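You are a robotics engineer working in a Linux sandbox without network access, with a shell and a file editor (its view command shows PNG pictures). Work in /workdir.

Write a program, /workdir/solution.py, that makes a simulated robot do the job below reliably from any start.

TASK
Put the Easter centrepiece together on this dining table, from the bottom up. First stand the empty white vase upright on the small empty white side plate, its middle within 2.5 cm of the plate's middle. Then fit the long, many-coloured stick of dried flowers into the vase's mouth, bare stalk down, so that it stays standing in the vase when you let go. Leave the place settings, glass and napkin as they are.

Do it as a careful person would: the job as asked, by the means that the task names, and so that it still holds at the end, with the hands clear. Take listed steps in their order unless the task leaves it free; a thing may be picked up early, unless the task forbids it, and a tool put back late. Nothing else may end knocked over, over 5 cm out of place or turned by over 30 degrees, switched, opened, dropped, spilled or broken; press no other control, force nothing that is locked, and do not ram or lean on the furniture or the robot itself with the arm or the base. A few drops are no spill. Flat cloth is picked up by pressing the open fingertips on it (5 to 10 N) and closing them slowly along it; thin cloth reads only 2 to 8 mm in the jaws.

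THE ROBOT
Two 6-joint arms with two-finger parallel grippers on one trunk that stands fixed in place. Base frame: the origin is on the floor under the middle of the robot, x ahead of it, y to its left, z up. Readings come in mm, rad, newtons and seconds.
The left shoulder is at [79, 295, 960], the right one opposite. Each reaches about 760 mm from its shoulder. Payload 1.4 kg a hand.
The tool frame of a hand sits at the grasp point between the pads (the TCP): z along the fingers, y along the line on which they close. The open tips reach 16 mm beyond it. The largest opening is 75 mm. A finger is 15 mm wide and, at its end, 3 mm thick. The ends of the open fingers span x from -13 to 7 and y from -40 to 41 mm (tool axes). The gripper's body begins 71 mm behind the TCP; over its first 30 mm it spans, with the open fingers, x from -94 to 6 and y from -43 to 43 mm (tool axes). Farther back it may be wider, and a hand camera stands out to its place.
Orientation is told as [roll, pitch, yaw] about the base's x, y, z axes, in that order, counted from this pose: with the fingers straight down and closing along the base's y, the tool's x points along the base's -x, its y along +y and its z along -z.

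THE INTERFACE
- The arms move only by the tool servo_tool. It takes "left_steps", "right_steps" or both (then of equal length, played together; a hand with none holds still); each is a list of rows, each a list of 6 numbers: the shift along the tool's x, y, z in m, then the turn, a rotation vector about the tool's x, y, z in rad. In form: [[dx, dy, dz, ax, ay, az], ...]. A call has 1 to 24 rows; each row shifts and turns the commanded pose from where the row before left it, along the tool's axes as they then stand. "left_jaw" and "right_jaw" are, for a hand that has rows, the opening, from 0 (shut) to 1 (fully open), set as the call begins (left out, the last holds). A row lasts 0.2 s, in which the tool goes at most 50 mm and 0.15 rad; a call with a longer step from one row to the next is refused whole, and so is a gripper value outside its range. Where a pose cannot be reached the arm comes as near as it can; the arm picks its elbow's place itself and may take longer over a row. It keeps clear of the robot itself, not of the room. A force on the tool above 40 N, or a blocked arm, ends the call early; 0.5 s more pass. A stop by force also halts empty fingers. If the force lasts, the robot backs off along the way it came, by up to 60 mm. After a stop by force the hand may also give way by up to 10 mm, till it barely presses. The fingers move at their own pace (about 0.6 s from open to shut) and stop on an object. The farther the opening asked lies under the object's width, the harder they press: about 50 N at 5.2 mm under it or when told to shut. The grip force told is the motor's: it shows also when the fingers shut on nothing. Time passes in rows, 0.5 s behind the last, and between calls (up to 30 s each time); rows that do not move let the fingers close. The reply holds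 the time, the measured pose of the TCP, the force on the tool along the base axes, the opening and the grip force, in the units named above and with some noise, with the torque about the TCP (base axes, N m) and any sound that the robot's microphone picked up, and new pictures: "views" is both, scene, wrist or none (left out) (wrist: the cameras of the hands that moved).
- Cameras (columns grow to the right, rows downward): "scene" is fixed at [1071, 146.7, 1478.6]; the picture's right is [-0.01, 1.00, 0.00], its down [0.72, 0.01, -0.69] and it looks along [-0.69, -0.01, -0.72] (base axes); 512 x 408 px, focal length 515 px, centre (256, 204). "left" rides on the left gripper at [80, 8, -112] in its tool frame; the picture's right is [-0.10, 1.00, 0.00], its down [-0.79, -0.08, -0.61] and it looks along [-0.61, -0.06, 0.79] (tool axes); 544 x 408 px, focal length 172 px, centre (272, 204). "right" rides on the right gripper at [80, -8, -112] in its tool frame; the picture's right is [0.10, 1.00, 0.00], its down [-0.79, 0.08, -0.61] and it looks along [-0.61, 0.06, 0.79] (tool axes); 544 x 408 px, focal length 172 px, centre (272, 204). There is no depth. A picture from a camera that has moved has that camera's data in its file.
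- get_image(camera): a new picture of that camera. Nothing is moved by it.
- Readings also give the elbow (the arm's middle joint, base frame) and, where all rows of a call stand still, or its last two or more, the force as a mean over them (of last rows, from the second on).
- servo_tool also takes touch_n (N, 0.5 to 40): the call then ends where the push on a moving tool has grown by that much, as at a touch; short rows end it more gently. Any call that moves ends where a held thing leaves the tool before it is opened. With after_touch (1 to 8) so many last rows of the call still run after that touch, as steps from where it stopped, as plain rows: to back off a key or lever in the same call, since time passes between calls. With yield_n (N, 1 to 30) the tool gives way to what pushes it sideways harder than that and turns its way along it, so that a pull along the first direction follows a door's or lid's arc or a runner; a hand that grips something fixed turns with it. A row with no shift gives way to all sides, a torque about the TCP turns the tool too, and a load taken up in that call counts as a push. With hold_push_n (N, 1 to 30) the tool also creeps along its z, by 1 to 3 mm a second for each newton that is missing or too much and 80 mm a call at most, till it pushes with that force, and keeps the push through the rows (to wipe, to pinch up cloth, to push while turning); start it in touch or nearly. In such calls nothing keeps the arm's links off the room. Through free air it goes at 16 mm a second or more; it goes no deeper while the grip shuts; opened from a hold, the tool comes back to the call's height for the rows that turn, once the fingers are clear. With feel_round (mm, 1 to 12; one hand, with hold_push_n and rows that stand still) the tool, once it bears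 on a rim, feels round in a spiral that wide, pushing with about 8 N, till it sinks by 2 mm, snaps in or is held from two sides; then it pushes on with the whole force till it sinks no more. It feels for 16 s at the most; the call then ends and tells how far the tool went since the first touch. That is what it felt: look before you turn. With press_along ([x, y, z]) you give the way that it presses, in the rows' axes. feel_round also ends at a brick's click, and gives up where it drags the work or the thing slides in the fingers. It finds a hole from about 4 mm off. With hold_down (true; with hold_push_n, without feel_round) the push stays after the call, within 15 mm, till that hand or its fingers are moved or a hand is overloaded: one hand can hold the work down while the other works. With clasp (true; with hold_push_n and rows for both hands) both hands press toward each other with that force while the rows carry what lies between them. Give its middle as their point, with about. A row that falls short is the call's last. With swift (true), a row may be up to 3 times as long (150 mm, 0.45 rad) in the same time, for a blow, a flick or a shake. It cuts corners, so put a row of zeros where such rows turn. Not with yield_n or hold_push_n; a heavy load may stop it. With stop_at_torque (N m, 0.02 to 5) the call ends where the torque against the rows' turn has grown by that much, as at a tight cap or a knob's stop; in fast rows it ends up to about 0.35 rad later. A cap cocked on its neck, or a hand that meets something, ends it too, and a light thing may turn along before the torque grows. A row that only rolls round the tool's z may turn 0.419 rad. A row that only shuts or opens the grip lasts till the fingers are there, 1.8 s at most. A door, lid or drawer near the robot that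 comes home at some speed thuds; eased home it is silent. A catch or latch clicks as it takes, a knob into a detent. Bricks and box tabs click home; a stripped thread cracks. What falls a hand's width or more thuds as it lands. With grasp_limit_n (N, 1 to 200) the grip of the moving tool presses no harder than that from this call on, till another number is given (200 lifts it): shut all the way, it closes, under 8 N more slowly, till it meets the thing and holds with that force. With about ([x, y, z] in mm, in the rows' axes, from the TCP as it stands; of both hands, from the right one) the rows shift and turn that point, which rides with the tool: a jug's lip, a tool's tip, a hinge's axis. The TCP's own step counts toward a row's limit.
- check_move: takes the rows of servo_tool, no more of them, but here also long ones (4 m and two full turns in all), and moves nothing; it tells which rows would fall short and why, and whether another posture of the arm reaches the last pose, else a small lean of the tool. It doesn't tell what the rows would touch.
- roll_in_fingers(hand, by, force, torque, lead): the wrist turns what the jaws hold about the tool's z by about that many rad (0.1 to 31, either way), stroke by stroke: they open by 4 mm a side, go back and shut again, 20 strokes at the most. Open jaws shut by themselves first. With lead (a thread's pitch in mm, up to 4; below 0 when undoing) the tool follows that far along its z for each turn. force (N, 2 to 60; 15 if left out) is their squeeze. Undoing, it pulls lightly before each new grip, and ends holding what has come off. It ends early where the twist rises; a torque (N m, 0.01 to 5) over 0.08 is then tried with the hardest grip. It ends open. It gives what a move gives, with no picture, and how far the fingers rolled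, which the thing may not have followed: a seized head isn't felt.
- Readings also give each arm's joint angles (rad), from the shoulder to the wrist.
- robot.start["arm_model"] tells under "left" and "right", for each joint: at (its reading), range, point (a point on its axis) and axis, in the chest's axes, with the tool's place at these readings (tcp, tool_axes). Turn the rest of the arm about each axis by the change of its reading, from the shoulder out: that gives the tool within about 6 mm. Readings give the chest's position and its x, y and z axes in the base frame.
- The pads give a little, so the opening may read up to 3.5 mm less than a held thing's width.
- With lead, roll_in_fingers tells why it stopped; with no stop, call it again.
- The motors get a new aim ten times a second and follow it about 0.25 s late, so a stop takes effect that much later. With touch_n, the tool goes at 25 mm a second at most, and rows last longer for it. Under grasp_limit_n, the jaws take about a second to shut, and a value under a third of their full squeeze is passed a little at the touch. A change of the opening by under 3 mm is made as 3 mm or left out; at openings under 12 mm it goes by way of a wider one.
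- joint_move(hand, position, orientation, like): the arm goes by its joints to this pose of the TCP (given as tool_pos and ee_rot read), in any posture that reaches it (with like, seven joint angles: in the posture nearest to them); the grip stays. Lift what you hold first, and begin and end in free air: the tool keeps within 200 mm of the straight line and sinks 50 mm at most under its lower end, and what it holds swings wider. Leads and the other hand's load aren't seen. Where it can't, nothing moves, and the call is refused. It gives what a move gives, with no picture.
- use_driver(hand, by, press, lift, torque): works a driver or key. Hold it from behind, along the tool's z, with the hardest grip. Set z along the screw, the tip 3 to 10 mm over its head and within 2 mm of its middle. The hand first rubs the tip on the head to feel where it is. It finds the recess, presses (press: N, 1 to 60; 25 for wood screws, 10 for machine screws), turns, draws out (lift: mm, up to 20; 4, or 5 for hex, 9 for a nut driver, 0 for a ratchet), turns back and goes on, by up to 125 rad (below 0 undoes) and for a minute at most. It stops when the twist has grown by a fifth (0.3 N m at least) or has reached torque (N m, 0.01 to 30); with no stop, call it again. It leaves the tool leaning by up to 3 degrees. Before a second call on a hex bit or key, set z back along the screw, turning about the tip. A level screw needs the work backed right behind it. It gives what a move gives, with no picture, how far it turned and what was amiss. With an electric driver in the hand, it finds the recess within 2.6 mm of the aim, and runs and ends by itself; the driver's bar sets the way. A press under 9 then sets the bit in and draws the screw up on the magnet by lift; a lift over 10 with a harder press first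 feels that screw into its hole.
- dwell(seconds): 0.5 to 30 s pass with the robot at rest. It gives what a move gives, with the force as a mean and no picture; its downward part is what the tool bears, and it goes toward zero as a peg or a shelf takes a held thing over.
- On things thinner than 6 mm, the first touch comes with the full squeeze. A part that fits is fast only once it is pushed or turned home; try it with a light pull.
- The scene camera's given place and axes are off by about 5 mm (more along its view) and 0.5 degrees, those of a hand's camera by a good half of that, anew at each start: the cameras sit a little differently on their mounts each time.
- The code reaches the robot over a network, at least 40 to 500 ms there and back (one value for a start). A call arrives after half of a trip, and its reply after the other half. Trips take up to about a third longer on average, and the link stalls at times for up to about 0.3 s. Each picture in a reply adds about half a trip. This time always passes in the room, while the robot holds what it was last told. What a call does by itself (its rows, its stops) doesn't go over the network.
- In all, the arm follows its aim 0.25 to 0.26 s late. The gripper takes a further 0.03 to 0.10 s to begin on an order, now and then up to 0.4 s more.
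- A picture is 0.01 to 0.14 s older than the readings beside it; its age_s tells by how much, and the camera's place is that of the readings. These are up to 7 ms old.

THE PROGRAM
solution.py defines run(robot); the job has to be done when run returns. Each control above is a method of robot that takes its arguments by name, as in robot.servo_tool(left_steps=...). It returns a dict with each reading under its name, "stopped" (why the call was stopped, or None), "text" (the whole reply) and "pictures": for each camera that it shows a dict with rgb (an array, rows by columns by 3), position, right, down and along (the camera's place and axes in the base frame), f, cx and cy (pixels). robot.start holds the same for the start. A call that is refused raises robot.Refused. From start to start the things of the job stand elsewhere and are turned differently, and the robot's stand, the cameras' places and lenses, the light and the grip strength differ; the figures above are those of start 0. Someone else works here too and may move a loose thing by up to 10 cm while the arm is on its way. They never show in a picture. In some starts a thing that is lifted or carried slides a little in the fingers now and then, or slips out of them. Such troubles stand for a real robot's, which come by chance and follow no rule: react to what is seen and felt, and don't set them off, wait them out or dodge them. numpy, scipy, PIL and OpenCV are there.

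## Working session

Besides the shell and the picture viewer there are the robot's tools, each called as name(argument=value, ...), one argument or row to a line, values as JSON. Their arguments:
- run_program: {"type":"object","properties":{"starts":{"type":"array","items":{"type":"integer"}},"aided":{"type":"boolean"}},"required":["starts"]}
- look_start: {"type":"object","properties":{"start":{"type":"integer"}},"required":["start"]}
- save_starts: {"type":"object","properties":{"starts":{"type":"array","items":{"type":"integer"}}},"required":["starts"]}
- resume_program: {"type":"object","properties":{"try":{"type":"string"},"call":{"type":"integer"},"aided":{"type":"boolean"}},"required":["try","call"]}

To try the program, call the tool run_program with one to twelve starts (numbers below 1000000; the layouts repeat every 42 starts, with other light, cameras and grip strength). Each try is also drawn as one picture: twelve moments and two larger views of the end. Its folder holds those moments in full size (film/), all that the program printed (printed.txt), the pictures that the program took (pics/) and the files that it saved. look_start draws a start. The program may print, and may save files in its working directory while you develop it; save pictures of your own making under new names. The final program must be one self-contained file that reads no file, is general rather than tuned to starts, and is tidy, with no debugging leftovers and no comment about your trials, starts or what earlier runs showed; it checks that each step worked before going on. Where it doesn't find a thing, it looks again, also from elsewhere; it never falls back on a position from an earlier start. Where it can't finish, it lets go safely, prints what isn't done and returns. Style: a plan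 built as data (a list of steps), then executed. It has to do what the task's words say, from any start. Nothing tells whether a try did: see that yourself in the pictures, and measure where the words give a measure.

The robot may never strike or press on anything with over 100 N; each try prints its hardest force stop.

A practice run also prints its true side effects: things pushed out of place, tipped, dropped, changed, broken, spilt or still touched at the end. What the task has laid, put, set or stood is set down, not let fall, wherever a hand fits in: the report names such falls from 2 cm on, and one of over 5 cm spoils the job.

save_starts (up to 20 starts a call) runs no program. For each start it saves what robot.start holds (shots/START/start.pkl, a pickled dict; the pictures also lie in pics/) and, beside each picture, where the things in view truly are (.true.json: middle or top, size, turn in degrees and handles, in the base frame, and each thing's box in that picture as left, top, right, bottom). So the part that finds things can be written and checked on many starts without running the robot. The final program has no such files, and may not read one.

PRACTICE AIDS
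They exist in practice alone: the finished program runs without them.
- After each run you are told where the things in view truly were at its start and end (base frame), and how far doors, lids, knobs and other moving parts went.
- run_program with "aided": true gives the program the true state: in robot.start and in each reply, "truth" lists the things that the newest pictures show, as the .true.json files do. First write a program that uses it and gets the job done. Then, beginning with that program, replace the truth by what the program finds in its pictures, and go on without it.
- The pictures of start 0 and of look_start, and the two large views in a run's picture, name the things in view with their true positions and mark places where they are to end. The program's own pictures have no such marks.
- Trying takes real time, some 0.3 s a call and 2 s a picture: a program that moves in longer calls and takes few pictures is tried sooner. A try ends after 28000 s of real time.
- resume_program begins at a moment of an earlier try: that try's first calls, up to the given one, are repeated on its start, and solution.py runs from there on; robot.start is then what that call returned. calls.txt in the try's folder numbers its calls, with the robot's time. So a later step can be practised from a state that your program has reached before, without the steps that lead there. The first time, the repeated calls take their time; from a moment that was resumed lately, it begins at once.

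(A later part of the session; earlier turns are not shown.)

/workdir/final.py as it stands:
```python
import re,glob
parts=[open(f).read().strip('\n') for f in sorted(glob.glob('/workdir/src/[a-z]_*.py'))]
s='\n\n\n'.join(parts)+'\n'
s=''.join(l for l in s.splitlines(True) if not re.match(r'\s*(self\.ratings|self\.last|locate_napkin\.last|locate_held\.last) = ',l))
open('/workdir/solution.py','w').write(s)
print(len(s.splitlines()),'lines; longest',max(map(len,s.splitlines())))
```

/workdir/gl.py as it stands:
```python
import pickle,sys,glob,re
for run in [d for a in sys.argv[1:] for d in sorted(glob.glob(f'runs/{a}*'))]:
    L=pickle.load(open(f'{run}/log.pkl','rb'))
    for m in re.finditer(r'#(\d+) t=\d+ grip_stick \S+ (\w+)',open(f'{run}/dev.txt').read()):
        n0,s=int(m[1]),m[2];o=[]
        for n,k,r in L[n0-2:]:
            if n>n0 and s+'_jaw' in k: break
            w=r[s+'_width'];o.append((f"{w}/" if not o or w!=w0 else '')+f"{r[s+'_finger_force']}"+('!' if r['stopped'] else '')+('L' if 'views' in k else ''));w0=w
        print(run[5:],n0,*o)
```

run_program(
  starts=[123,128,230,231,232,233,234,235,236,237,238,240],
  aided=true,
)

```text
start 123: the program ran to its end; ended at 495 s after 246 calls; force stops 0; side effects: none; picture: runs/104_start123/film.png
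truly, at the start (base frame, mm): vase middle [680.0, 203.0, 820.0], turned -39.0 degrees; side plate middle [523.0, -28.0, 768.0], turned 135.0 degrees; dried flower palm middle [464.0, 47.0, 775.0], turned -135.0 degrees; folded daffodil napkin middle [409.0, 80.0, 837.0], turned -133.0 degrees; tall glass middle [387.0, 111.0, 828.0], turned 135.0 degrees; sausage slice middle [422.0, 388.0, 773.0], turned 135.0 degrees; soup plate middle [417.0, 357.0, 784.0], turned 126.0 degrees; glass charger plate middle [417.0, 361.0, 770.0], turned -154.0 degrees; boiled egg half middle [430.0, 344.0, 777.0], turned 39.0 degrees; soup spoon middle [242.0, 258.0, 766.0], turned -42.0 degrees; fork middle [525.0, 534.0, 766.0], turned -48.0 degrees; fork middle [718.0, -226.0, 766.0], turned 137.0 degrees
truly, at the end (base frame, mm): vase middle [517.0, -43.0, 824.0], turned -93.0 degrees; side plate middle [515.0, -40.0, 768.0], turned 133.0 degrees; dried flower palm middle [557.0, -9.0, 926.0], turned 40.0 degrees; vase top [517.0, -43.0, 770.0], turned -93.0 degrees; boiled egg half middle [430.0, 344.0, 777.0], turned 39.0 degrees; soup plate middle [417.0, 357.0, 784.0], turned 126.0 degrees; glass charger plate middle [417.0, 361.0, 770.0], turned -154.0 degrees; sausage slice middle [422.0, 388.0, 773.0], turned 135.0 degrees; tall glass middle [387.0, 111.0, 828.0], turned 135.0 degrees; soup spoon middle [242.0, 258.0, 766.0], turned -42.0 degrees; folded daffodil napkin middle [409.0, 80.0, 837.0], turned -133.0 degrees; fork middle [525.0, 534.0, 766.0], turned -48.0 degrees; fork middle [718.0, -226.0, 766.0], turned 137.0 degrees
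Setback: stopped in row 15 (left hand): the held thing left the tool; the commanded pose is now the measured one
Setback: the vase is no longer where it was
Setback: stopped in row 7 (left hand): the held thing left the tool; the commanded pose is now the measured one
Setback: stopped in row 12 (left hand): the held thing left the tool; the commanded pose is now the measured one
Setback: stopped in row 13 (left hand): the held thing left the tool; the commanded pose is now the measured one

start 128: the program ran to its end; ended at 370 s after 193 calls; force stops 0; side effects: none; picture: runs/104_start128/film.png
truly, at the start (base frame, mm): vase middle [691.0, 288.0, 820.0], turned 146.0 degrees; side plate middle [488.0, 7.0, 768.0], turned 135.0 degrees; dried flower palm middle [429.0, 82.0, 775.0], turned -135.0 degrees; boiled egg half middle [395.0, 380.0, 777.0], turned 39.0 degrees; soup plate middle [382.0, 393.0, 784.0], turned 126.0 degrees; glass charger plate middle [382.0, 396.0, 770.0], turned -154.0 degrees; sausage slice middle [386.0, 424.0, 773.0], turned 135.0 degrees; folded daffodil napkin middle [374.0, 115.0, 837.0], turned -133.0 degrees; tall glass middle [352.0, 146.0, 828.0], turned 135.0 degrees; soup spoon middle [206.0, 294.0, 766.0], turned -42.0 degrees; fork middle [490.0, 569.0, 766.0], turned -48.0 degrees
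truly, at the end (base frame, mm): vase middle [487.0, 3.0, 824.0], turned 125.0 degrees; side plate middle [488.0, 7.0, 768.0], turned 135.0 degrees; dried flower palm middle [506.0, 52.0, 927.0], turned 71.0 degrees; vase top [487.0, 3.0, 770.0], turned 125.0 degrees; boiled egg half middle [395.0, 380.0, 777.0], turned 39.0 degrees; soup plate middle [382.0, 393.0, 784.0], turned 126.0 degrees; glass charger plate middle [382.0, 396.0, 770.0], turned -154.0 degrees; sausage slice middle [386.0, 424.0, 773.0], turned 135.0 degrees; tall glass middle [352.0, 146.0, 828.0], turned 135.0 degrees; soup spoon middle [206.0, 294.0, 766.0], turned -42.0 degrees; folded daffodil napkin middle [374.0, 115.0, 837.0], turned -133.0 degrees; fork middle [490.0, 569.0, 766.0], turned -48.0 degrees; fork middle [682.0, -191.0, 766.0], turned 137.0 degrees
Setback: the stick has slipped out of the fingers

start 230: the program ran to its end; ended at 257 s after 119 calls; force stops 0; side effects: none; picture: runs/104_start230/film.png
truly, at the start (base frame, mm): vase middle [668.0, 204.0, 820.0], turned 147.0 degrees; side plate middle [488.0, -64.0, 768.0], turned 135.0 degrees; dried flower palm middle [429.0, 12.0, 775.0], turned -135.0 degrees; boiled egg half middle [395.0, 309.0, 777.0], turned 39.0 degrees; soup plate middle [382.0, 322.0, 784.0], turned 126.0 degrees; tall glass middle [352.0, 76.0, 828.0], turned 135.0 degrees; soup spoon middle [206.0, 223.0, 766.0], turned -42.0 degrees; glass charger plate middle [382.0, 325.0, 770.0], turned -154.0 degrees; sausage slice middle [386.0, 353.0, 773.0], turned 135.0 degrees; folded daffodil napkin middle [374.0, 45.0, 837.0], turned -133.0 degrees; fork middle [490.0, 498.0, 766.0], turned -48.0 degrees
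truly, at the end (base frame, mm): vase middle [492.0, -65.0, 824.0], turned 121.0 degrees; side plate middle [488.0, -64.0, 768.0], turned 135.0 degrees; dried flower palm middle [539.0, -41.0, 926.0], turned 28.0 degrees; vase top [492.0, -65.0, 770.0], turned 121.0 degrees; boiled egg half middle [395.0, 309.0, 777.0], turned 39.0 degrees; soup plate middle [382.0, 322.0, 784.0], turned 126.0 degrees; glass charger plate middle [382.0, 325.0, 770.0], turned -154.0 degrees; sausage slice middle [386.0, 353.0, 773.0], turned 135.0 degrees; tall glass middle [352.0, 76.0, 828.0], turned 135.0 degrees; folded daffodil napkin middle [374.0, 45.0, 837.0], turned -133.0 degrees; soup spoon middle [206.0, 223.0, 766.0], turned -42.0 degrees; fork middle [490.0, 498.0, 766.0], turned -48.0 degrees; fork middle [682.0, -262.0, 766.0], turned 137.0 degrees; tall glass middle [789.0, 504.0, 828.0], turned 135.0 degrees

start 231: the program ran to its end; ended at 272 s after 113 calls; force stops 0; side effects: none; picture: runs/104_start231/film.png
truly, at the start (base frame, mm): vase middle [646.0, 177.0, 820.0], turned 34.0 degrees; side plate middle [488.0, -64.0, 768.0], turned 135.0 degrees; dried flower palm middle [429.0, 12.0, 775.0], turned -135.0 degrees; folded daffodil napkin middle [374.0, 45.0, 837.0], turned -133.0 degrees; tall glass middle [352.0, 76.0, 828.0], turned 135.0 degrees; sausage slice middle [386.0, 353.0, 773.0], turned 135.0 degrees; soup plate middle [382.0, 322.0, 784.0], turned 126.0 degrees; glass charger plate middle [382.0, 325.0, 770.0], turned -154.0 degrees; boiled egg half middle [395.0, 309.0, 777.0], turned 39.0 degrees; fork middle [490.0, 498.0, 766.0], turned -48.0 degrees; soup spoon middle [206.0, 223.0, 766.0], turned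 -42.0 degrees
truly, at the end (base frame, mm): vase middle [489.0, -67.0, 824.0], turned 14.0 degrees; side plate middle [488.0, -64.0, 768.0], turned 135.0 degrees; dried flower palm middle [517.0, -21.0, 925.0], turned 60.0 degrees; vase top [489.0, -67.0, 770.0], turned 14.0 degrees; boiled egg half middle [395.0, 309.0, 777.0], turned 39.0 degrees; soup plate middle [382.0, 322.0, 784.0], turned 126.0 degrees; glass charger plate middle [382.0, 325.0, 770.0], turned -154.0 degrees; sausage slice middle [386.0, 353.0, 773.0], turned 135.0 degrees; tall glass middle [352.0, 76.0, 828.0], turned 135.0 degrees; folded daffodil napkin middle [374.0, 45.0, 837.0], turned -133.0 degrees; soup spoon middle [206.0, 223.0, 766.0], turned -42.0 degrees; fork middle [490.0, 498.0, 766.0], turned -48.0 degrees; fork middle [682.0, -262.0, 766.0], turned 137.0 degrees

start 232: the program ran to its end; ended at 283 s after 119 calls; force stops 0; side effects: none; picture: runs/104_start232/film.png
truly, at the start (base frame, mm): vase middle [598.0, 199.0, 820.0], turned 140.0 degrees; side plate middle [453.0, -28.0, 768.0], turned 135.0 degrees; dried flower palm middle [394.0, 47.0, 775.0], turned -135.0 degrees; tall glass middle [317.0, 111.0, 828.0], turned 135.0 degrees; boiled egg half middle [360.0, 344.0, 777.0], turned 39.0 degrees; folded daffodil napkin middle [338.0, 80.0, 837.0], turned -133.0 degrees; soup plate middle [346.0, 357.0, 784.0], turned 126.0 degrees; soup spoon middle [171.0, 258.0, 766.0], turned -42.0 degrees; glass charger plate middle [346.0, 361.0, 770.0], turned -154.0 degrees; sausage slice middle [351.0, 388.0, 773.0], turned 135.0 degrees; fork middle [455.0, 534.0, 766.0], turned -48.0 degrees; fork middle [647.0, -226.0,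 766.0], turned 137.0 degrees
truly, at the end (base frame, mm): vase middle [454.0, -28.0, 824.0], turned 132.0 degrees; side plate middle [453.0, -28.0, 768.0], turned 135.0 degrees; dried flower palm middle [497.0, -3.0, 930.0], turned 28.0 degrees; vase top [454.0, -28.0, 770.0], turned 132.0 degrees; boiled egg half middle [360.0, 344.0, 777.0], turned 39.0 degrees; soup plate middle [346.0, 357.0, 784.0], turned 126.0 degrees; glass charger plate middle [346.0, 361.0, 770.0], turned -154.0 degrees; sausage slice middle [351.0, 388.0, 773.0], turned 135.0 degrees; tall glass middle [317.0, 111.0, 828.0], turned 135.0 degrees; folded daffodil napkin middle [338.0, 80.0, 837.0], turned -133.0 degrees; fork middle [455.0, 534.0, 766.0], turned -48.0 degrees; soup spoon middle [171.0, 258.0, 766.0], turned -42.0 degrees; fork middle [647.0, -226.0, 766.0], turned 137.0 degrees; tall glass middle [753.0, 540.0, 828.0], turned 135.0 degrees; folded daffodil napkin middle [782.0, 520.0, 837.0], turned -140.0 degrees

start 233: the program ran to its end; ended at 259 s after 125 calls; force stops 0; side effects: none; picture: runs/104_start233/film.png
truly, at the start (base frame, mm): vase middle [584.0, 202.0, 820.0], turned 45.0 degrees; side plate middle [453.0, -28.0, 768.0], turned 135.0 degrees; dried flower palm middle [394.0, 47.0, 775.0], turned -135.0 degrees; folded daffodil napkin middle [338.0, 80.0, 837.0], turned -133.0 degrees; tall glass middle [317.0, 111.0, 828.0], turned 135.0 degrees; boiled egg half middle [360.0, 344.0, 777.0], turned 39.0 degrees; soup plate middle [346.0, 357.0, 784.0], turned 126.0 degrees; soup spoon middle [171.0, 258.0, 766.0], turned -42.0 degrees; glass charger plate middle [346.0, 361.0, 770.0], turned -154.0 degrees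; sausage slice middle [351.0, 388.0, 773.0], turned 135.0 degrees; fork middle [455.0, 534.0, 766.0], turned -48.0 degrees; fork middle [647.0, -226.0, 766.0], turned 137.0 degrees
truly, at the end (base frame, mm): vase middle [455.0, -31.0, 824.0], turned 25.0 degrees; side plate middle [453.0, -28.0, 768.0], turned 135.0 degrees; dried flower palm middle [481.0, 15.0, 927.0], turned 62.0 degrees; vase top [455.0, -31.0, 770.0], turned 25.0 degrees; boiled egg half middle [360.0, 344.0, 777.0], turned 39.0 degrees; soup plate middle [346.0, 357.0, 784.0], turned 126.0 degrees; glass charger plate middle [346.0, 361.0, 770.0], turned -154.0 degrees; sausage slice middle [351.0, 388.0, 773.0], turned 135.0 degrees; tall glass middle [317.0, 111.0, 828.0], turned 135.0 degrees; folded daffodil napkin middle [338.0, 80.0, 837.0], turned -133.0 degrees; fork middle [455.0, 534.0, 766.0], turned -48.0 degrees; soup spoon middle [171.0, 258.0, 766.0], turned -42.0 degrees; fork middle [647.0, -226.0, 766.0], turned 137.0 degrees; tall glass middle [753.0, 540.0, 828.0], turned 135.0 degrees; folded daffodil napkin middle [782.0, 520.0, 837.0], turned -140.0 degrees

start 234: the program ran to its end; ended at 277 s after 139 calls; force stops 0; side effects: none; picture: runs/104_start234/film.png
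truly, at the start (base frame, mm): vase middle [646.0, 250.0, 820.0], turned -52.0 degrees; side plate middle [453.0, -28.0, 768.0], turned 135.0 degrees; dried flower palm middle [394.0, 47.0, 775.0], turned -135.0 degrees; tall glass middle [317.0, 111.0, 828.0], turned 135.0 degrees; folded daffodil napkin middle [338.0, 80.0, 837.0], turned -133.0 degrees; boiled egg half middle [360.0, 344.0, 777.0], turned 39.0 degrees; soup plate middle [346.0, 357.0, 784.0], turned 126.0 degrees; soup spoon middle [171.0, 258.0, 766.0], turned -42.0 degrees; glass charger plate middle [346.0, 361.0, 770.0], turned -154.0 degrees; sausage slice middle [351.0, 388.0, 773.0], turned 135.0 degrees; fork middle [455.0, 534.0, 766.0], turned -48.0 degrees; fork middle [647.0, -226.0, 766.0], turned 137.0 degrees
truly, at the end (base frame, mm): vase middle [454.0, -32.0, 824.0], turned -78.0 degrees; side plate middle [453.0, -28.0, 768.0], turned 135.0 degrees; dried flower palm middle [428.0, -79.0, 926.0], turned -120.0 degrees; vase top [454.0, -32.0, 770.0], turned -78.0 degrees; boiled egg half middle [360.0, 344.0, 777.0], turned 39.0 degrees; soup plate middle [346.0, 357.0, 784.0], turned 126.0 degrees; glass charger plate middle [346.0, 361.0, 770.0], turned -154.0 degrees; sausage slice middle [351.0, 388.0, 773.0], turned 135.0 degrees; tall glass middle [317.0, 111.0, 828.0], turned 135.0 degrees; folded daffodil napkin middle [338.0, 80.0, 837.0], turned -133.0 degrees; fork middle [455.0, 534.0, 766.0], turned -48.0 degrees; soup spoon middle [171.0, 258.0, 766.0], turned -42.0 degrees; fork middle [647.0, -226.0, 766.0], turned 137.0 degrees; tall glass middle [753.0, 540.0, 828.0], turned 135.0 degrees; folded daffodil napkin middle [782.0, 520.0, 837.0], turned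 -140.0 degrees

start 235: the program ran to its end; ended at 284 s after 134 calls; force stops 0; side effects: none; picture: runs/104_start235/film.png
truly, at the start (base frame, mm): vase middle [635.0, 163.0, 820.0], turned -38.0 degrees; side plate middle [488.0, -64.0, 768.0], turned 135.0 degrees; dried flower palm middle [429.0, 12.0, 775.0], turned -135.0 degrees; folded daffodil napkin middle [374.0, 45.0, 837.0], turned -133.0 degrees; tall glass middle [352.0, 76.0, 828.0], turned 135.0 degrees; soup spoon middle [206.0, 223.0, 766.0], turned -42.0 degrees; boiled egg half middle [395.0, 309.0, 777.0], turned 39.0 degrees; soup plate middle [382.0, 322.0, 784.0], turned 126.0 degrees; glass charger plate middle [382.0, 325.0, 770.0], turned -154.0 degrees; sausage slice middle [386.0, 353.0, 773.0], turned 135.0 degrees
truly, at the end (base frame, mm): vase middle [490.0, -67.0, 824.0], turned -30.0 degrees; side plate middle [488.0, -64.0, 768.0], turned 135.0 degrees; dried flower palm middle [525.0, -26.0, 928.0], turned 48.0 degrees; vase top [490.0, -67.0, 770.0], turned -30.0 degrees; boiled egg half middle [395.0, 309.0, 777.0], turned 39.0 degrees; soup plate middle [382.0, 322.0, 784.0], turned 126.0 degrees; glass charger plate middle [382.0, 325.0, 770.0], turned -154.0 degrees; sausage slice middle [386.0, 353.0, 773.0], turned 135.0 degrees; tall glass middle [352.0, 76.0, 828.0], turned 135.0 degrees; folded daffodil napkin middle [374.0, 45.0, 837.0], turned -133.0 degrees; fork middle [490.0, 498.0, 766.0], turned -48.0 degrees; soup spoon middle [206.0, 223.0, 766.0], turned -42.0 degrees; fork middle [682.0, -262.0, 766.0], turned 137.0 degrees; tall glass middle [789.0, 504.0, 828.0], turned 135.0 degrees; folded daffodil napkin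 middle [817.0, 485.0, 837.0], turned -140.0 degrees
Setback: the vase is no longer where it was

start 236: the program ran to its end; ended at 236 s after 114 calls; force stops 0; side effects: none; picture: runs/104_start236/film.png
truly, at the start (base frame, mm): vase middle [709.0, 291.0, 820.0], turned 138.0 degrees; side plate middle [488.0, 7.0, 768.0], turned 135.0 degrees; dried flower palm middle [429.0, 82.0, 775.0], turned -135.0 degrees; soup spoon middle [206.0, 294.0, 766.0], turned -42.0 degrees; tall glass middle [352.0, 146.0, 828.0], turned 135.0 degrees; soup plate middle [382.0, 393.0, 784.0], turned 126.0 degrees; boiled egg half middle [395.0, 380.0, 777.0], turned 39.0 degrees; folded daffodil napkin middle [374.0, 115.0, 837.0], turned -133.0 degrees; glass charger plate middle [382.0, 396.0, 770.0], turned -154.0 degrees; sausage slice middle [386.0, 424.0, 773.0], turned 135.0 degrees; fork middle [490.0, 569.0, 766.0], turned -48.0 degrees
truly, at the end (base frame, mm): vase middle [488.0, 4.0, 824.0], turned 117.0 degrees; side plate middle [488.0, 7.0, 768.0], turned 135.0 degrees; dried flower palm middle [531.0, 34.0, 928.0], turned 37.0 degrees; vase top [488.0, 4.0, 770.0], turned 117.0 degrees; boiled egg half middle [395.0, 380.0, 777.0], turned 39.0 degrees; soup plate middle [382.0, 393.0, 784.0], turned 126.0 degrees; glass charger plate middle [382.0, 396.0, 770.0], turned -154.0 degrees; sausage slice middle [386.0, 424.0, 773.0], turned 135.0 degrees; tall glass middle [352.0, 146.0, 828.0], turned 135.0 degrees; soup spoon middle [206.0, 294.0, 766.0], turned -42.0 degrees; folded daffodil napkin middle [374.0, 115.0, 837.0], turned -133.0 degrees; fork middle [490.0, 569.0, 766.0], turned -48.0 degrees; fork middle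 [682.0, -191.0, 766.0], turned 137.0 degrees; soup plate middle [793.0, -14.0, 784.0], turned -70.0 degrees

start 237: the program ran to its end; ended at 318 s after 154 calls; force stops 0; side effects: none; picture: runs/104_start237/film.png
truly, at the start (base frame, mm): vase middle [631.0, 179.0, 820.0], turned 146.0 degrees; side plate middle [488.0, -64.0, 768.0], turned 135.0 degrees; dried flower palm middle [429.0, 12.0, 775.0], turned -135.0 degrees; tall glass middle [352.0, 76.0, 828.0], turned 135.0 degrees; folded daffodil napkin middle [374.0, 45.0, 837.0], turned -133.0 degrees; boiled egg half middle [395.0, 309.0, 777.0], turned 39.0 degrees; soup plate middle [382.0, 322.0, 784.0], turned 126.0 degrees; soup spoon middle [206.0, 223.0, 766.0], turned -42.0 degrees; glass charger plate middle [382.0, 325.0, 770.0], turned -154.0 degrees; sausage slice middle [386.0, 353.0, 773.0], turned 135.0 degrees; fork middle [490.0, 498.0, 766.0], turned -48.0 degrees
truly, at the end (base frame, mm): vase middle [487.0, -67.0, 824.0], turned 143.0 degrees; side plate middle [488.0, -64.0, 768.0], turned 135.0 degrees; dried flower palm middle [518.0, -22.0, 925.0], turned 54.0 degrees; vase top [487.0, -67.0, 770.0], turned 143.0 degrees; boiled egg half middle [395.0, 309.0, 777.0], turned 39.0 degrees; soup plate middle [382.0, 322.0, 784.0], turned 126.0 degrees; glass charger plate middle [382.0, 325.0, 770.0], turned -154.0 degrees; sausage slice middle [386.0, 353.0, 773.0], turned 135.0 degrees; tall glass middle [352.0, 76.0, 828.0], turned 135.0 degrees; folded daffodil napkin middle [374.0, 45.0, 837.0], turned -133.0 degrees; soup spoon middle [206.0, 223.0, 766.0], turned -42.0 degrees; fork middle [490.0, 498.0, 766.0], turned -48.0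 degrees; fork middle [682.0, -262.0, 766.0], turned 137.0 degrees
Setback: the vase is no longer where it was
Setback: stopped in row 5 (left hand): the held thing left the tool; the commanded pose is now the measured one

start 238: the program ran to its end; ended at 249 s after 136 calls; force stops 0; side effects: none; picture: runs/104_start238/film.png
truly, at the start (base frame, mm): vase middle [612.0, 217.0, 820.0], turned -34.0 degrees; side plate middle [453.0, -28.0, 768.0], turned 135.0 degrees; dried flower palm middle [394.0, 47.0, 775.0], turned -135.0 degrees; tall glass middle [317.0, 111.0, 828.0], turned 135.0 degrees; folded daffodil napkin middle [338.0, 80.0, 837.0], turned -133.0 degrees; boiled egg half middle [360.0, 344.0, 777.0], turned 39.0 degrees; soup plate middle [346.0, 357.0, 784.0], turned 126.0 degrees; soup spoon middle [171.0, 258.0, 766.0], turned -42.0 degrees; glass charger plate middle [346.0, 361.0, 770.0], turned -154.0 degrees; sausage slice middle [351.0, 388.0, 773.0], turned 135.0 degrees; fork middle [455.0, 534.0, 766.0], turned -48.0 degrees; fork middle [647.0, -226.0, 766.0], turned 137.0 degrees
truly, at the end (base frame, mm): vase middle [455.0, -31.0, 824.0], turned -61.0 degrees; side plate middle [453.0, -28.0, 768.0], turned 135.0 degrees; dried flower palm middle [439.0, -82.0, 926.0], turned -108.0 degrees; vase top [455.0, -31.0, 770.0], turned -61.0 degrees; boiled egg half middle [360.0, 344.0, 777.0], turned 39.0 degrees; soup plate middle [346.0, 357.0, 784.0], turned 126.0 degrees; glass charger plate middle [346.0, 361.0, 770.0], turned -154.0 degrees; sausage slice middle [351.0, 388.0, 773.0], turned 135.0 degrees; tall glass middle [317.0, 111.0, 828.0], turned 135.0 degrees; folded daffodil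 napkin middle [338.0, 80.0, 837.0], turned -133.0 degrees; fork middle [455.0, 534.0, 766.0], turned -48.0 degrees; soup spoon middle [171.0, 258.0, 766.0], turned -42.0 degrees; fork middle [647.0, -226.0, 766.0], turned 137.0 degrees; tall glass middle [753.0, 540.0, 828.0], turned 135.0 degrees; folded daffodil napkin middle [782.0, 520.0, 837.0], turned -140.0 degrees

start 240: the program ran to its end; ended at 335 s after 209 calls; force stops 0; side effects: none; picture: runs/104_start240/film.png
truly, at the start (base frame, mm): vase middle [781.0, 228.0, 820.0], turned -137.0 degrees; side plate middle [559.0, -64.0, 768.0], turned 135.0 degrees; dried flower palm middle [500.0, 12.0, 775.0], turned -135.0 degrees; tall glass middle [423.0, 76.0, 828.0], turned 135.0 degrees; folded daffodil napkin middle [444.0, 45.0, 837.0], turned -133.0 degrees; soup spoon middle [277.0, 223.0, 766.0], turned -42.0 degrees; sausage slice middle [457.0, 353.0, 773.0], turned 135.0 degrees; soup plate middle [452.0, 322.0, 784.0], turned 126.0 degrees; glass charger plate middle [453.0, 325.0, 770.0], turned -154.0 degrees; boiled egg half middle [466.0, 309.0, 777.0], turned 39.0 degrees; fork middle [561.0, 498.0, 766.0], turned -48.0 degrees
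truly, at the end (base frame, mm): vase middle [556.0, -61.0, 824.0], turned -169.0 degrees; side plate middle [559.0, -64.0, 768.0], turned 135.0 degrees; dried flower palm middle [593.0, -24.0, 928.0], turned 45.0 degrees; boiled egg half middle [466.0, 309.0, 777.0], turned 39.0 degrees; soup plate middle [452.0, 322.0, 784.0], turned 126.0 degrees; glass charger plate middle [453.0, 325.0, 770.0], turned -154.0 degrees; sausage slice middle [457.0, 353.0, 773.0], turned 135.0 degrees; soup spoon middle [277.0, 223.0, 766.0], turned -42.0 degrees; tall glass middle [423.0, 76.0, 828.0], turned 135.0 degrees; folded daffodil napkin middle [444.0, 45.0, 837.0], turned -133.0 degrees; fork middle [561.0, 498.0, 766.0], turned -48.0 degrees; fork middle [753.0, -262.0, 766.0], turned 137.0 degrees
Setback: the stick cannot be stood in the vase
```

```bash
cd /workdir; python3 gl.py 104 | cut -c1-250
```

```text
104_start123 217 28.9/1.4 1.8 1.9 2.0 1.8 1.6 2.0L 1.5 1.8 1.3 1.6 2.0 1.5 1.8L 1.8 1.7 2.2 1.6 2.0 1.4L 1.2 1.3 1.4 2.1
104_start128 92 29.4/0.9 1.6 0.1 0.1 0.0 0.1 0.1L 0.1 0.1 0.2 0.0
104_start128 163 27.3/3.7 3.6 3.4 3.7 3.6 3.9 3.1L 3.8 3.7 3.8 3.7 4.0 3.3 4.0L 4.4 3.3 3.4 3.8 3.0 3.3L 4.0 3.8 3.5 3.3
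104_start230 90 29.3/1.5 1.3 1.5 1.6 1.7 1.6 1.8L 1.6 1.5 1.6 1.7 1.9 1.2L 1.5 1.6 2.1 1.9 2.0 2.4L 1.7 1.9 1.6 1.4
104_start231 83 29.2/1.6 1.4 1.7 1.1 1.2 0.9 1.1L 1.4 1.1 1.1 1.0 1.5 1.1 1.4L 0.8 1.7 1.9 0.9 0.8 1.5L 1.3 2.2 1.3 1.0
104_start232 89 28.8/1.6 2.0 1.7 2.2 1.8 1.5 2.0L 1.6 1.9 1.5 1.6 2.1 1.6 1.3L 2.1 2.4 2.4 1.4 1.6 1.8L 1.7 1.4 1.9 1.9
104_start233 95 28.7/1.4 1.3 1.4 1.7 1.6 1.1 1.2L 1.5 1.7 1.1 1.7 2.1 1.3 1.0L 1.5 1.6 2.1 1.6 1.3 2.2L 1.4 1.2 1.5 1.9
104_start234 110 28.6/2.2 1.9 1.4 1.7 1.3 1.3 1.8L 28.4/1.4 1.4 1.6 28.6/1.7 28.4/1.7 2.0L 28.6/2.1 1.7 1.6 1.8 28.4/2.0 1.8L 28.6/1.6 1.3 1.8 1.6
104_start235 105 28.9/1.7 1.3 2.0 1.9 1.9 2.3 1.4L 2.2 1.9 1.9 1.4 1.7 2.0L 2.1 1.8 2.3 1.5 1.9 1.7L 1.8 1.5 1.4 1.6
104_start236 83 29.6/1.4 1.5 1.5 1.9 1.8 1.4 1.3L 1.7 1.2 1.3 1.5 1.2 1.5 1.4L 1.4 1.6 1.9 1.3 1.1 1.5L 1.6 0.9 1.1 1.0
104_start237 124 29.7/1.3 1.0 1.4 1.1 0.7 1.0 0.4L 1.0 1.0 1.2 0.9 0.8 1.3 0.9L 0.8 1.1 1.2 0.7 1.0 1.0L 1.1 0.8 1.4 1.4
104_start238 107 29.2/1.3 1.5 1.0 1.2 1.3 1.1 1.2L 1.9 1.3 1.5 1.8 1.2 1.6L 1.1 0.9 1.1 1.7 1.2 1.1L 1.0 1.5 1.1 1.4
104_start240 112 27.7/1.4 1.1 27.6/1.1 0.6 0.3 1.0 0.3L 0.9 0.4 0.2 0.2 0.0 0.2
104_start240 180 25.5/2.7 3.1 25.4/2.3 2.3 2.3 2.3 1.7L 2.0 2.2 2.0 2.2 1.8 2.9L 2.3 2.5 1.9 2.2 2.6 1.8L 2.6 2.4 2.1 2.9
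```

```bash
cd /workdir && cp -r src src_v7 && python3 final.py && cp solution.py good_v7.py && wc solution.py && python3 -m pyflakes solution.py; awk 'length>120' solution.py | wc -l; sed -n 1,260p solution.py
```

```text
1661 lines; longest 126
 1661  9492 80238 solution.py
10
"""Easter centrepiece: the vase goes on the side plate, then the flower stick into the vase.

Things are found by fitting their known shapes to the pictures. One hand works
while the other holds its camera on the plate as a second view. Lengths are in
mm and angles in rad, in the base frame unless a name says otherwise.
"""
from collections import namedtuple
from contextlib import suppress
from functools import lru_cache

import cv2
import numpy as np
from scipy.spatial.transform import Rotation

UP = np.array([0.0, 0.0, 1.0])

# ---------------------------------------------------------------- the things

TABLE = 760.0
SETTINGS_TOP = TABLE + 45
VASE_RADIUS, VASE_FOOT, VASE_BORE, VASE_HEIGHT, VASE_FLOOR = 52.1, 47.3, 46.8, 120.0, 6.0
VASE_WEIGHT = 2.8
PLATE_RADIUS, PLATE_HEIGHT, PLATE_WELL = 76.6, 16.0, 4.0
STICK_LENGTH, STICK_RADIUS, STICK_BALANCE = 358.0, 15.5, 205.0
# From the stalk's tip on: colour, start, end, radius within the petals' tips.
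STICK_BANDS = (("straw", 0, 113, 4.5), ("purple", 113, 179, 11.7), ("magenta", 179, 212, 11.7),
               ("leaf", 212, 242, 11), ("straw", 242, 274, 11), ("purple", 274, 306, 10.3),
               ("straw", 306, 353, 7.5))
# The napkin is a standing V; its x runs from the fold into the V, where the glass stands.
NAPKIN_HEIGHT, NAPKIN_WING = 155.0, (73.0, 98.0)
GLASS_OFFSET, GLASS_RADIUS, GLASS_HEIGHT = 75.0, 33.0, 135.0

Vase = namedtuple("Vase", "foot axis")
Stick = namedtuple("Stick", "tip along")
Napkin = namedtuple("Napkin", "fold heading")


class Setback(Exception):
    """A step did not go as planned; the job looks again and starts it anew."""


class Slip(Setback):
    """The fingers lost touch with what they held, for good or for a moment."""


class DeadEnd(Exception):
    """The hands are empty and clear, and there is no way to go on."""


# ------------------------------------------------------------------ geometry

def unit(v):
    return v / np.maximum(np.linalg.norm(v, axis=-1, keepdims=True), 1e-9)


def length(v):
    return np.linalg.norm(v, axis=-1)


def dot(a, b):
    return (a * b).sum(-1, keepdims=True)


def vector(x, y, z):
    return np.stack(np.broadcast_arrays(x, y, z), -1).astype(float)


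def heading(angle):
    return vector(np.cos(angle), np.sin(angle), 0)


def bearing(v):
    return np.arctan2(v[..., 1], v[..., 0])


def turn(axis, angle):
    """Rotation matrices about the x (0), y (1) or z (2) axis."""
    angle = np.asarray(angle, float)
    i, j = (axis + 1) % 3, (axis + 2) % 3
    m = np.zeros(angle.shape + (3, 3))
    m[..., axis, axis] = 1
    m[..., i, i] = m[..., j, j] = np.cos(angle)
    m[..., j, i], m[..., i, j] = np.sin(angle), -np.sin(angle)
    return m


def spin(rotvec):
    return Rotation.from_rotvec(rotvec).as_matrix()


def rotvec_of(matrix):
    return Rotation.from_matrix(matrix).as_rotvec()


def swing(a, b):
    """The shortest rotation that takes direction a to direction b."""
    axis = np.cross(a, b)
    return spin(unit(axis) * np.arctan2(length(axis), a @ b))


def apply(matrix, v):
    return (matrix @ v[..., None])[..., 0]


def grid(*axes):
    """Every combination of the given values, one flat array for each axis."""
    return [a.ravel() for a in np.meshgrid(*axes, indexing="ij")]


def degrees(start, stop, step):
    return np.radians(np.arange(start, stop + 1e-6, step))


def maximise(score, centre, spread, rounds=6, samples=200):
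    """Cross-entropy search; score(points, progress) rates many points at once."""
    rng = np.random.default_rng(0)
    best = centre = np.array(centre, float)
    factor = np.diag(np.array(spread, float))
    floor = 1e-4 * factor @ factor + 1e-12 * np.eye(len(centre))
    for k in range(rounds):
        points = centre + rng.standard_normal((samples, len(centre))) @ factor.T
        points[0], points[1] = centre, best
        values = score(points, k / (rounds - 1))
        elite = points[np.argsort(-values)[:samples // 8]]
        best, offsets, centre = elite[0], elite - centre, elite.mean(0)
        factor = np.linalg.cholesky(0.8 * offsets.T @ offsets / len(elite) + 0.2 * factor @ factor.T + floor)
    return best, float(values.max())


# ---------------------------------------------------------------- kinematics

BASES = {"left": np.array([60.0, 300.0, 960.0]), "right": np.array([60.0, -300.0, 960.0])}
FINGERS_DOWN = np.diag([-1.0, 1.0, -1.0])
SHOULDER, UPPER_ARM, FOREARM, WRIST = 20.0, 264.0, np.hypot(245, 60), 74.0
ELBOW_BEND = np.arctan2(245, 60) - np.pi / 2
WRIST_TO_TCP = np.array([44.0, 0.0, 166.3])
# The elbow is kept a little short of straight.
JOINT_LOW = np.array([-2.5, -1.536, 0.4, -1.536, -1.536, -2.059])
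JOINT_HIGH = np.array([2.5, 2.059, 3.054, 1.536, 1.536, 2.059])

Pose = namedtuple("Pose", "position rotation")


def inverse(base, pose):
    """The joint angles for each pose; one that is out of reach gets a straight elbow."""
    wrist = pose.position - pose.rotation @ WRIST_TO_TCP - base
    pan = bearing(wrist)
    m = turn(2, -pan) @ pose.rotation @ FINGERS_DOWN
    pitch = np.arctan2(m[..., 0, 2], m[..., 2, 2])
    out = length(wrist[..., :2]) - SHOULDER + WRIST * np.sin(pitch)
    up = wrist[..., 2] + WRIST * np.cos(pitch)
    span = np.hypot(out, up)
    bend = np.arccos(np.clip((span ** 2 - UPPER_ARM ** 2 - FOREARM ** 2) / (2 * UPPER_ARM * FOREARM), -1, 1))
    shoulder = np.arctan2(out, up) - np.arctan2(FOREARM * np.sin(bend), UPPER_ARM + FOREARM * np.cos(bend))
    elbow = bend - ELBOW_BEND
    return np.stack([pan, shoulder, elbow, pitch - shoulder - elbow + np.pi,
                     np.arcsin(np.clip(-m[..., 1, 2], -1, 1)), np.arctan2(m[..., 1, 0], m[..., 1, 1])], -1)


def joint_margin(joints):
    """The least angle to a limit; the last bend of the elbow adds little reach, so it counts for less."""
    return np.minimum((joints - JOINT_LOW) * [1, 1, 0.22, 1, 1, 1], JOINT_HIGH - joints).min(-1)


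def within_limits(joints):
    return np.clip(joints, JOINT_LOW - [0, 0, 0.1, 0, 0, 0], JOINT_HIGH)


def skeleton(base, joints):
    """The places of shoulder, elbow, the forearm's end and the wrist, and the tool's pose."""
    pan, shoulder, elbow, flex, side, roll = np.moveaxis(joints, -1, 0)
    places = [base + SHOULDER * heading(pan)]
    for size, lean in ((UPPER_ARM, shoulder), (FOREARM, shoulder + elbow + ELBOW_BEND),
                       (WRIST, shoulder + elbow + flex)):
        places.append(places[-1] + size * vector(np.sin(lean) * np.cos(pan), np.sin(lean) * np.sin(pan), np.cos(lean)))
    rotation = turn(2, pan) @ turn(1, shoulder + elbow + flex - np.pi) @ turn(0, side) @ turn(2, roll) @ FINGERS_DOWN
    return places, Pose(places[-1] + rotation @ WRIST_TO_TCP, rotation)


def forward(base, joints):
    return skeleton(base, joints)[1]


def in_base(pose, points):
    return pose.position[..., None, :] + points @ np.swapaxes(pose.rotation, -1, -2)


def carried(pose, held):
    """A thing that is given in the tool's frame, in the base frame."""
    return type(held)(pose.position + apply(pose.rotation, held[0]), apply(pose.rotation, held[1]))


# -------------------------------------------------------------------- vision

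EDGE_BINS, EDGE_REACH = 12, 51  # ways that an edge can face; pixels from which it is felt
UNSEEN = 0.25
# Colour name: hue range in degrees, least saturation, least brightness.
COLOURS = {"runner": (135, 195, 0.18, 10), "purple": (240, 300, 0.2, 25), "magenta": (320, 358, 0.42, 25),
           "leaf": (65, 120, 0.35, 15), "straw": (26, 56, 0.24, 55), "daffodil": (25, 56, 0.62, 45)}

# The straight edges of a finger's outline as its hand's camera sees it, in the tool frame; y counts from the pad.
FINGER_EDGES = np.array([[[-45.5, 2.2, -29.8], [-7.5, -0.1, 11.1]], [[7.2, 2.6, 12.2], [7, 6.8, -10.2]],
                         [[7, 8.7, -16.2], [7.2, 19.4, -42.1]]])

Eye = namedtuple("Eye", "position axes")


def ramp(x, low, high):
    return np.clip((x - low) / (high - low), 0, 1)


def as_bytes(share):
    return np.rint(255 * np.clip(share, 0, 1)).astype(np.uint8)


def in_camera(eye, points):
    return (points - eye.position[:, None]) @ eye.axes.transpose(0, 2, 1)


class View:
    """A picture as colour maps and directed edges, with the camera that took it."""

    def __init__(self, camera, shot, joints=None):
        self.camera, self.joints = camera, joints
        self.told = self.eye = Eye(np.array([shot["position"]], float),
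                                   np.array([[shot["right"], shot["down"], shot["along"]]], float))
        self.focal, self.centre = float(shot["f"]), np.array([shot["cx"], shot["cy"]], float) - 0.5
        image = self.white_balanced(np.asarray(shot["rgb"], np.float32)[..., :3])
        self.height, self.width = image.shape[:2]
        hue, saturation, value = cv2.split(cv2.cvtColor(cv2.GaussianBlur(image, (0, 0), 0.8), cv2.COLOR_RGB2HSV))
        maps = {name: ramp(hue, low - 5, low + 5) * ramp(hue, high + 5, high - 5)
                * ramp(saturation, least - 0.05, least + 0.05) * ramp(value, 0.8 * dim, 1.2 * dim)
                for name, (low, high, least, dim) in COLOURS.items()}
        maps.update(pale=ramp(saturation, 0.28, 0.18) * ramp(value, 55, 80), light=image[..., 1] / 255,
                    dark=ramp(value, 60, 35) * (1 - maps["runner"]))
        self.maps = {name: as_bytes(share) for name, share in maps.items()}
        robot = (value < 55) & (saturation * value < 9)
        self.hidden = cv2.dilate(cv2.morphologyEx(robot.astype(np.uint8), cv2.MORPH_OPEN, np.ones((7, 7))),
                                 np.ones((5, 5))) > 0
        self.edges = self.edge_distances(image.mean(2))

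    @staticmethod
    def white_balanced(image):
        brightness, top = image.mean(2), image.max(2)
        greyish = (np.ptp(image, axis=2) < 0.3 * top) & (top < 250) & (top > 5)
        if greyish.sum() < 100:
            return image
        white = np.median(image[greyish & (brightness >= np.percentile(brightness[greyish], 70))], axis=0)
        return image * (200 / white)

    def edge_distances(self, grey):
        """For each way that an edge can brighten: the distance to the nearest such edge of something pale."""
        smooth = cv2.GaussianBlur(grey, (0, 0), 0.9)
        dx, dy = (cv2.Sobel(smooth, cv2.CV_32F, *order) for order in ((1, 0), (0, 1)))
        edges = cv2.Canny((4 * dx).astype(np.int16), (4 * dy).astype(np.int16), 60, 130, L2gradient=True) > 0
        edges &= (cv2.dilate(self.maps["pale"], np.ones((5, 5))) > 127) & ~self.hidden
        way = np.arctan2(dy, dx)
        gaps = (as_bytes(~(edges & (np.cos(way - a) > 0.9))) for a in np.arange(EDGE_BINS) * 2 * np.pi / EDGE_BINS)
        return np.array([as_bytes(cv2.distanceTransform(gap, cv2.DIST_L2, 5) / EDGE_REACH) for gap in gaps])
python3.13: No module named pyflakes
```

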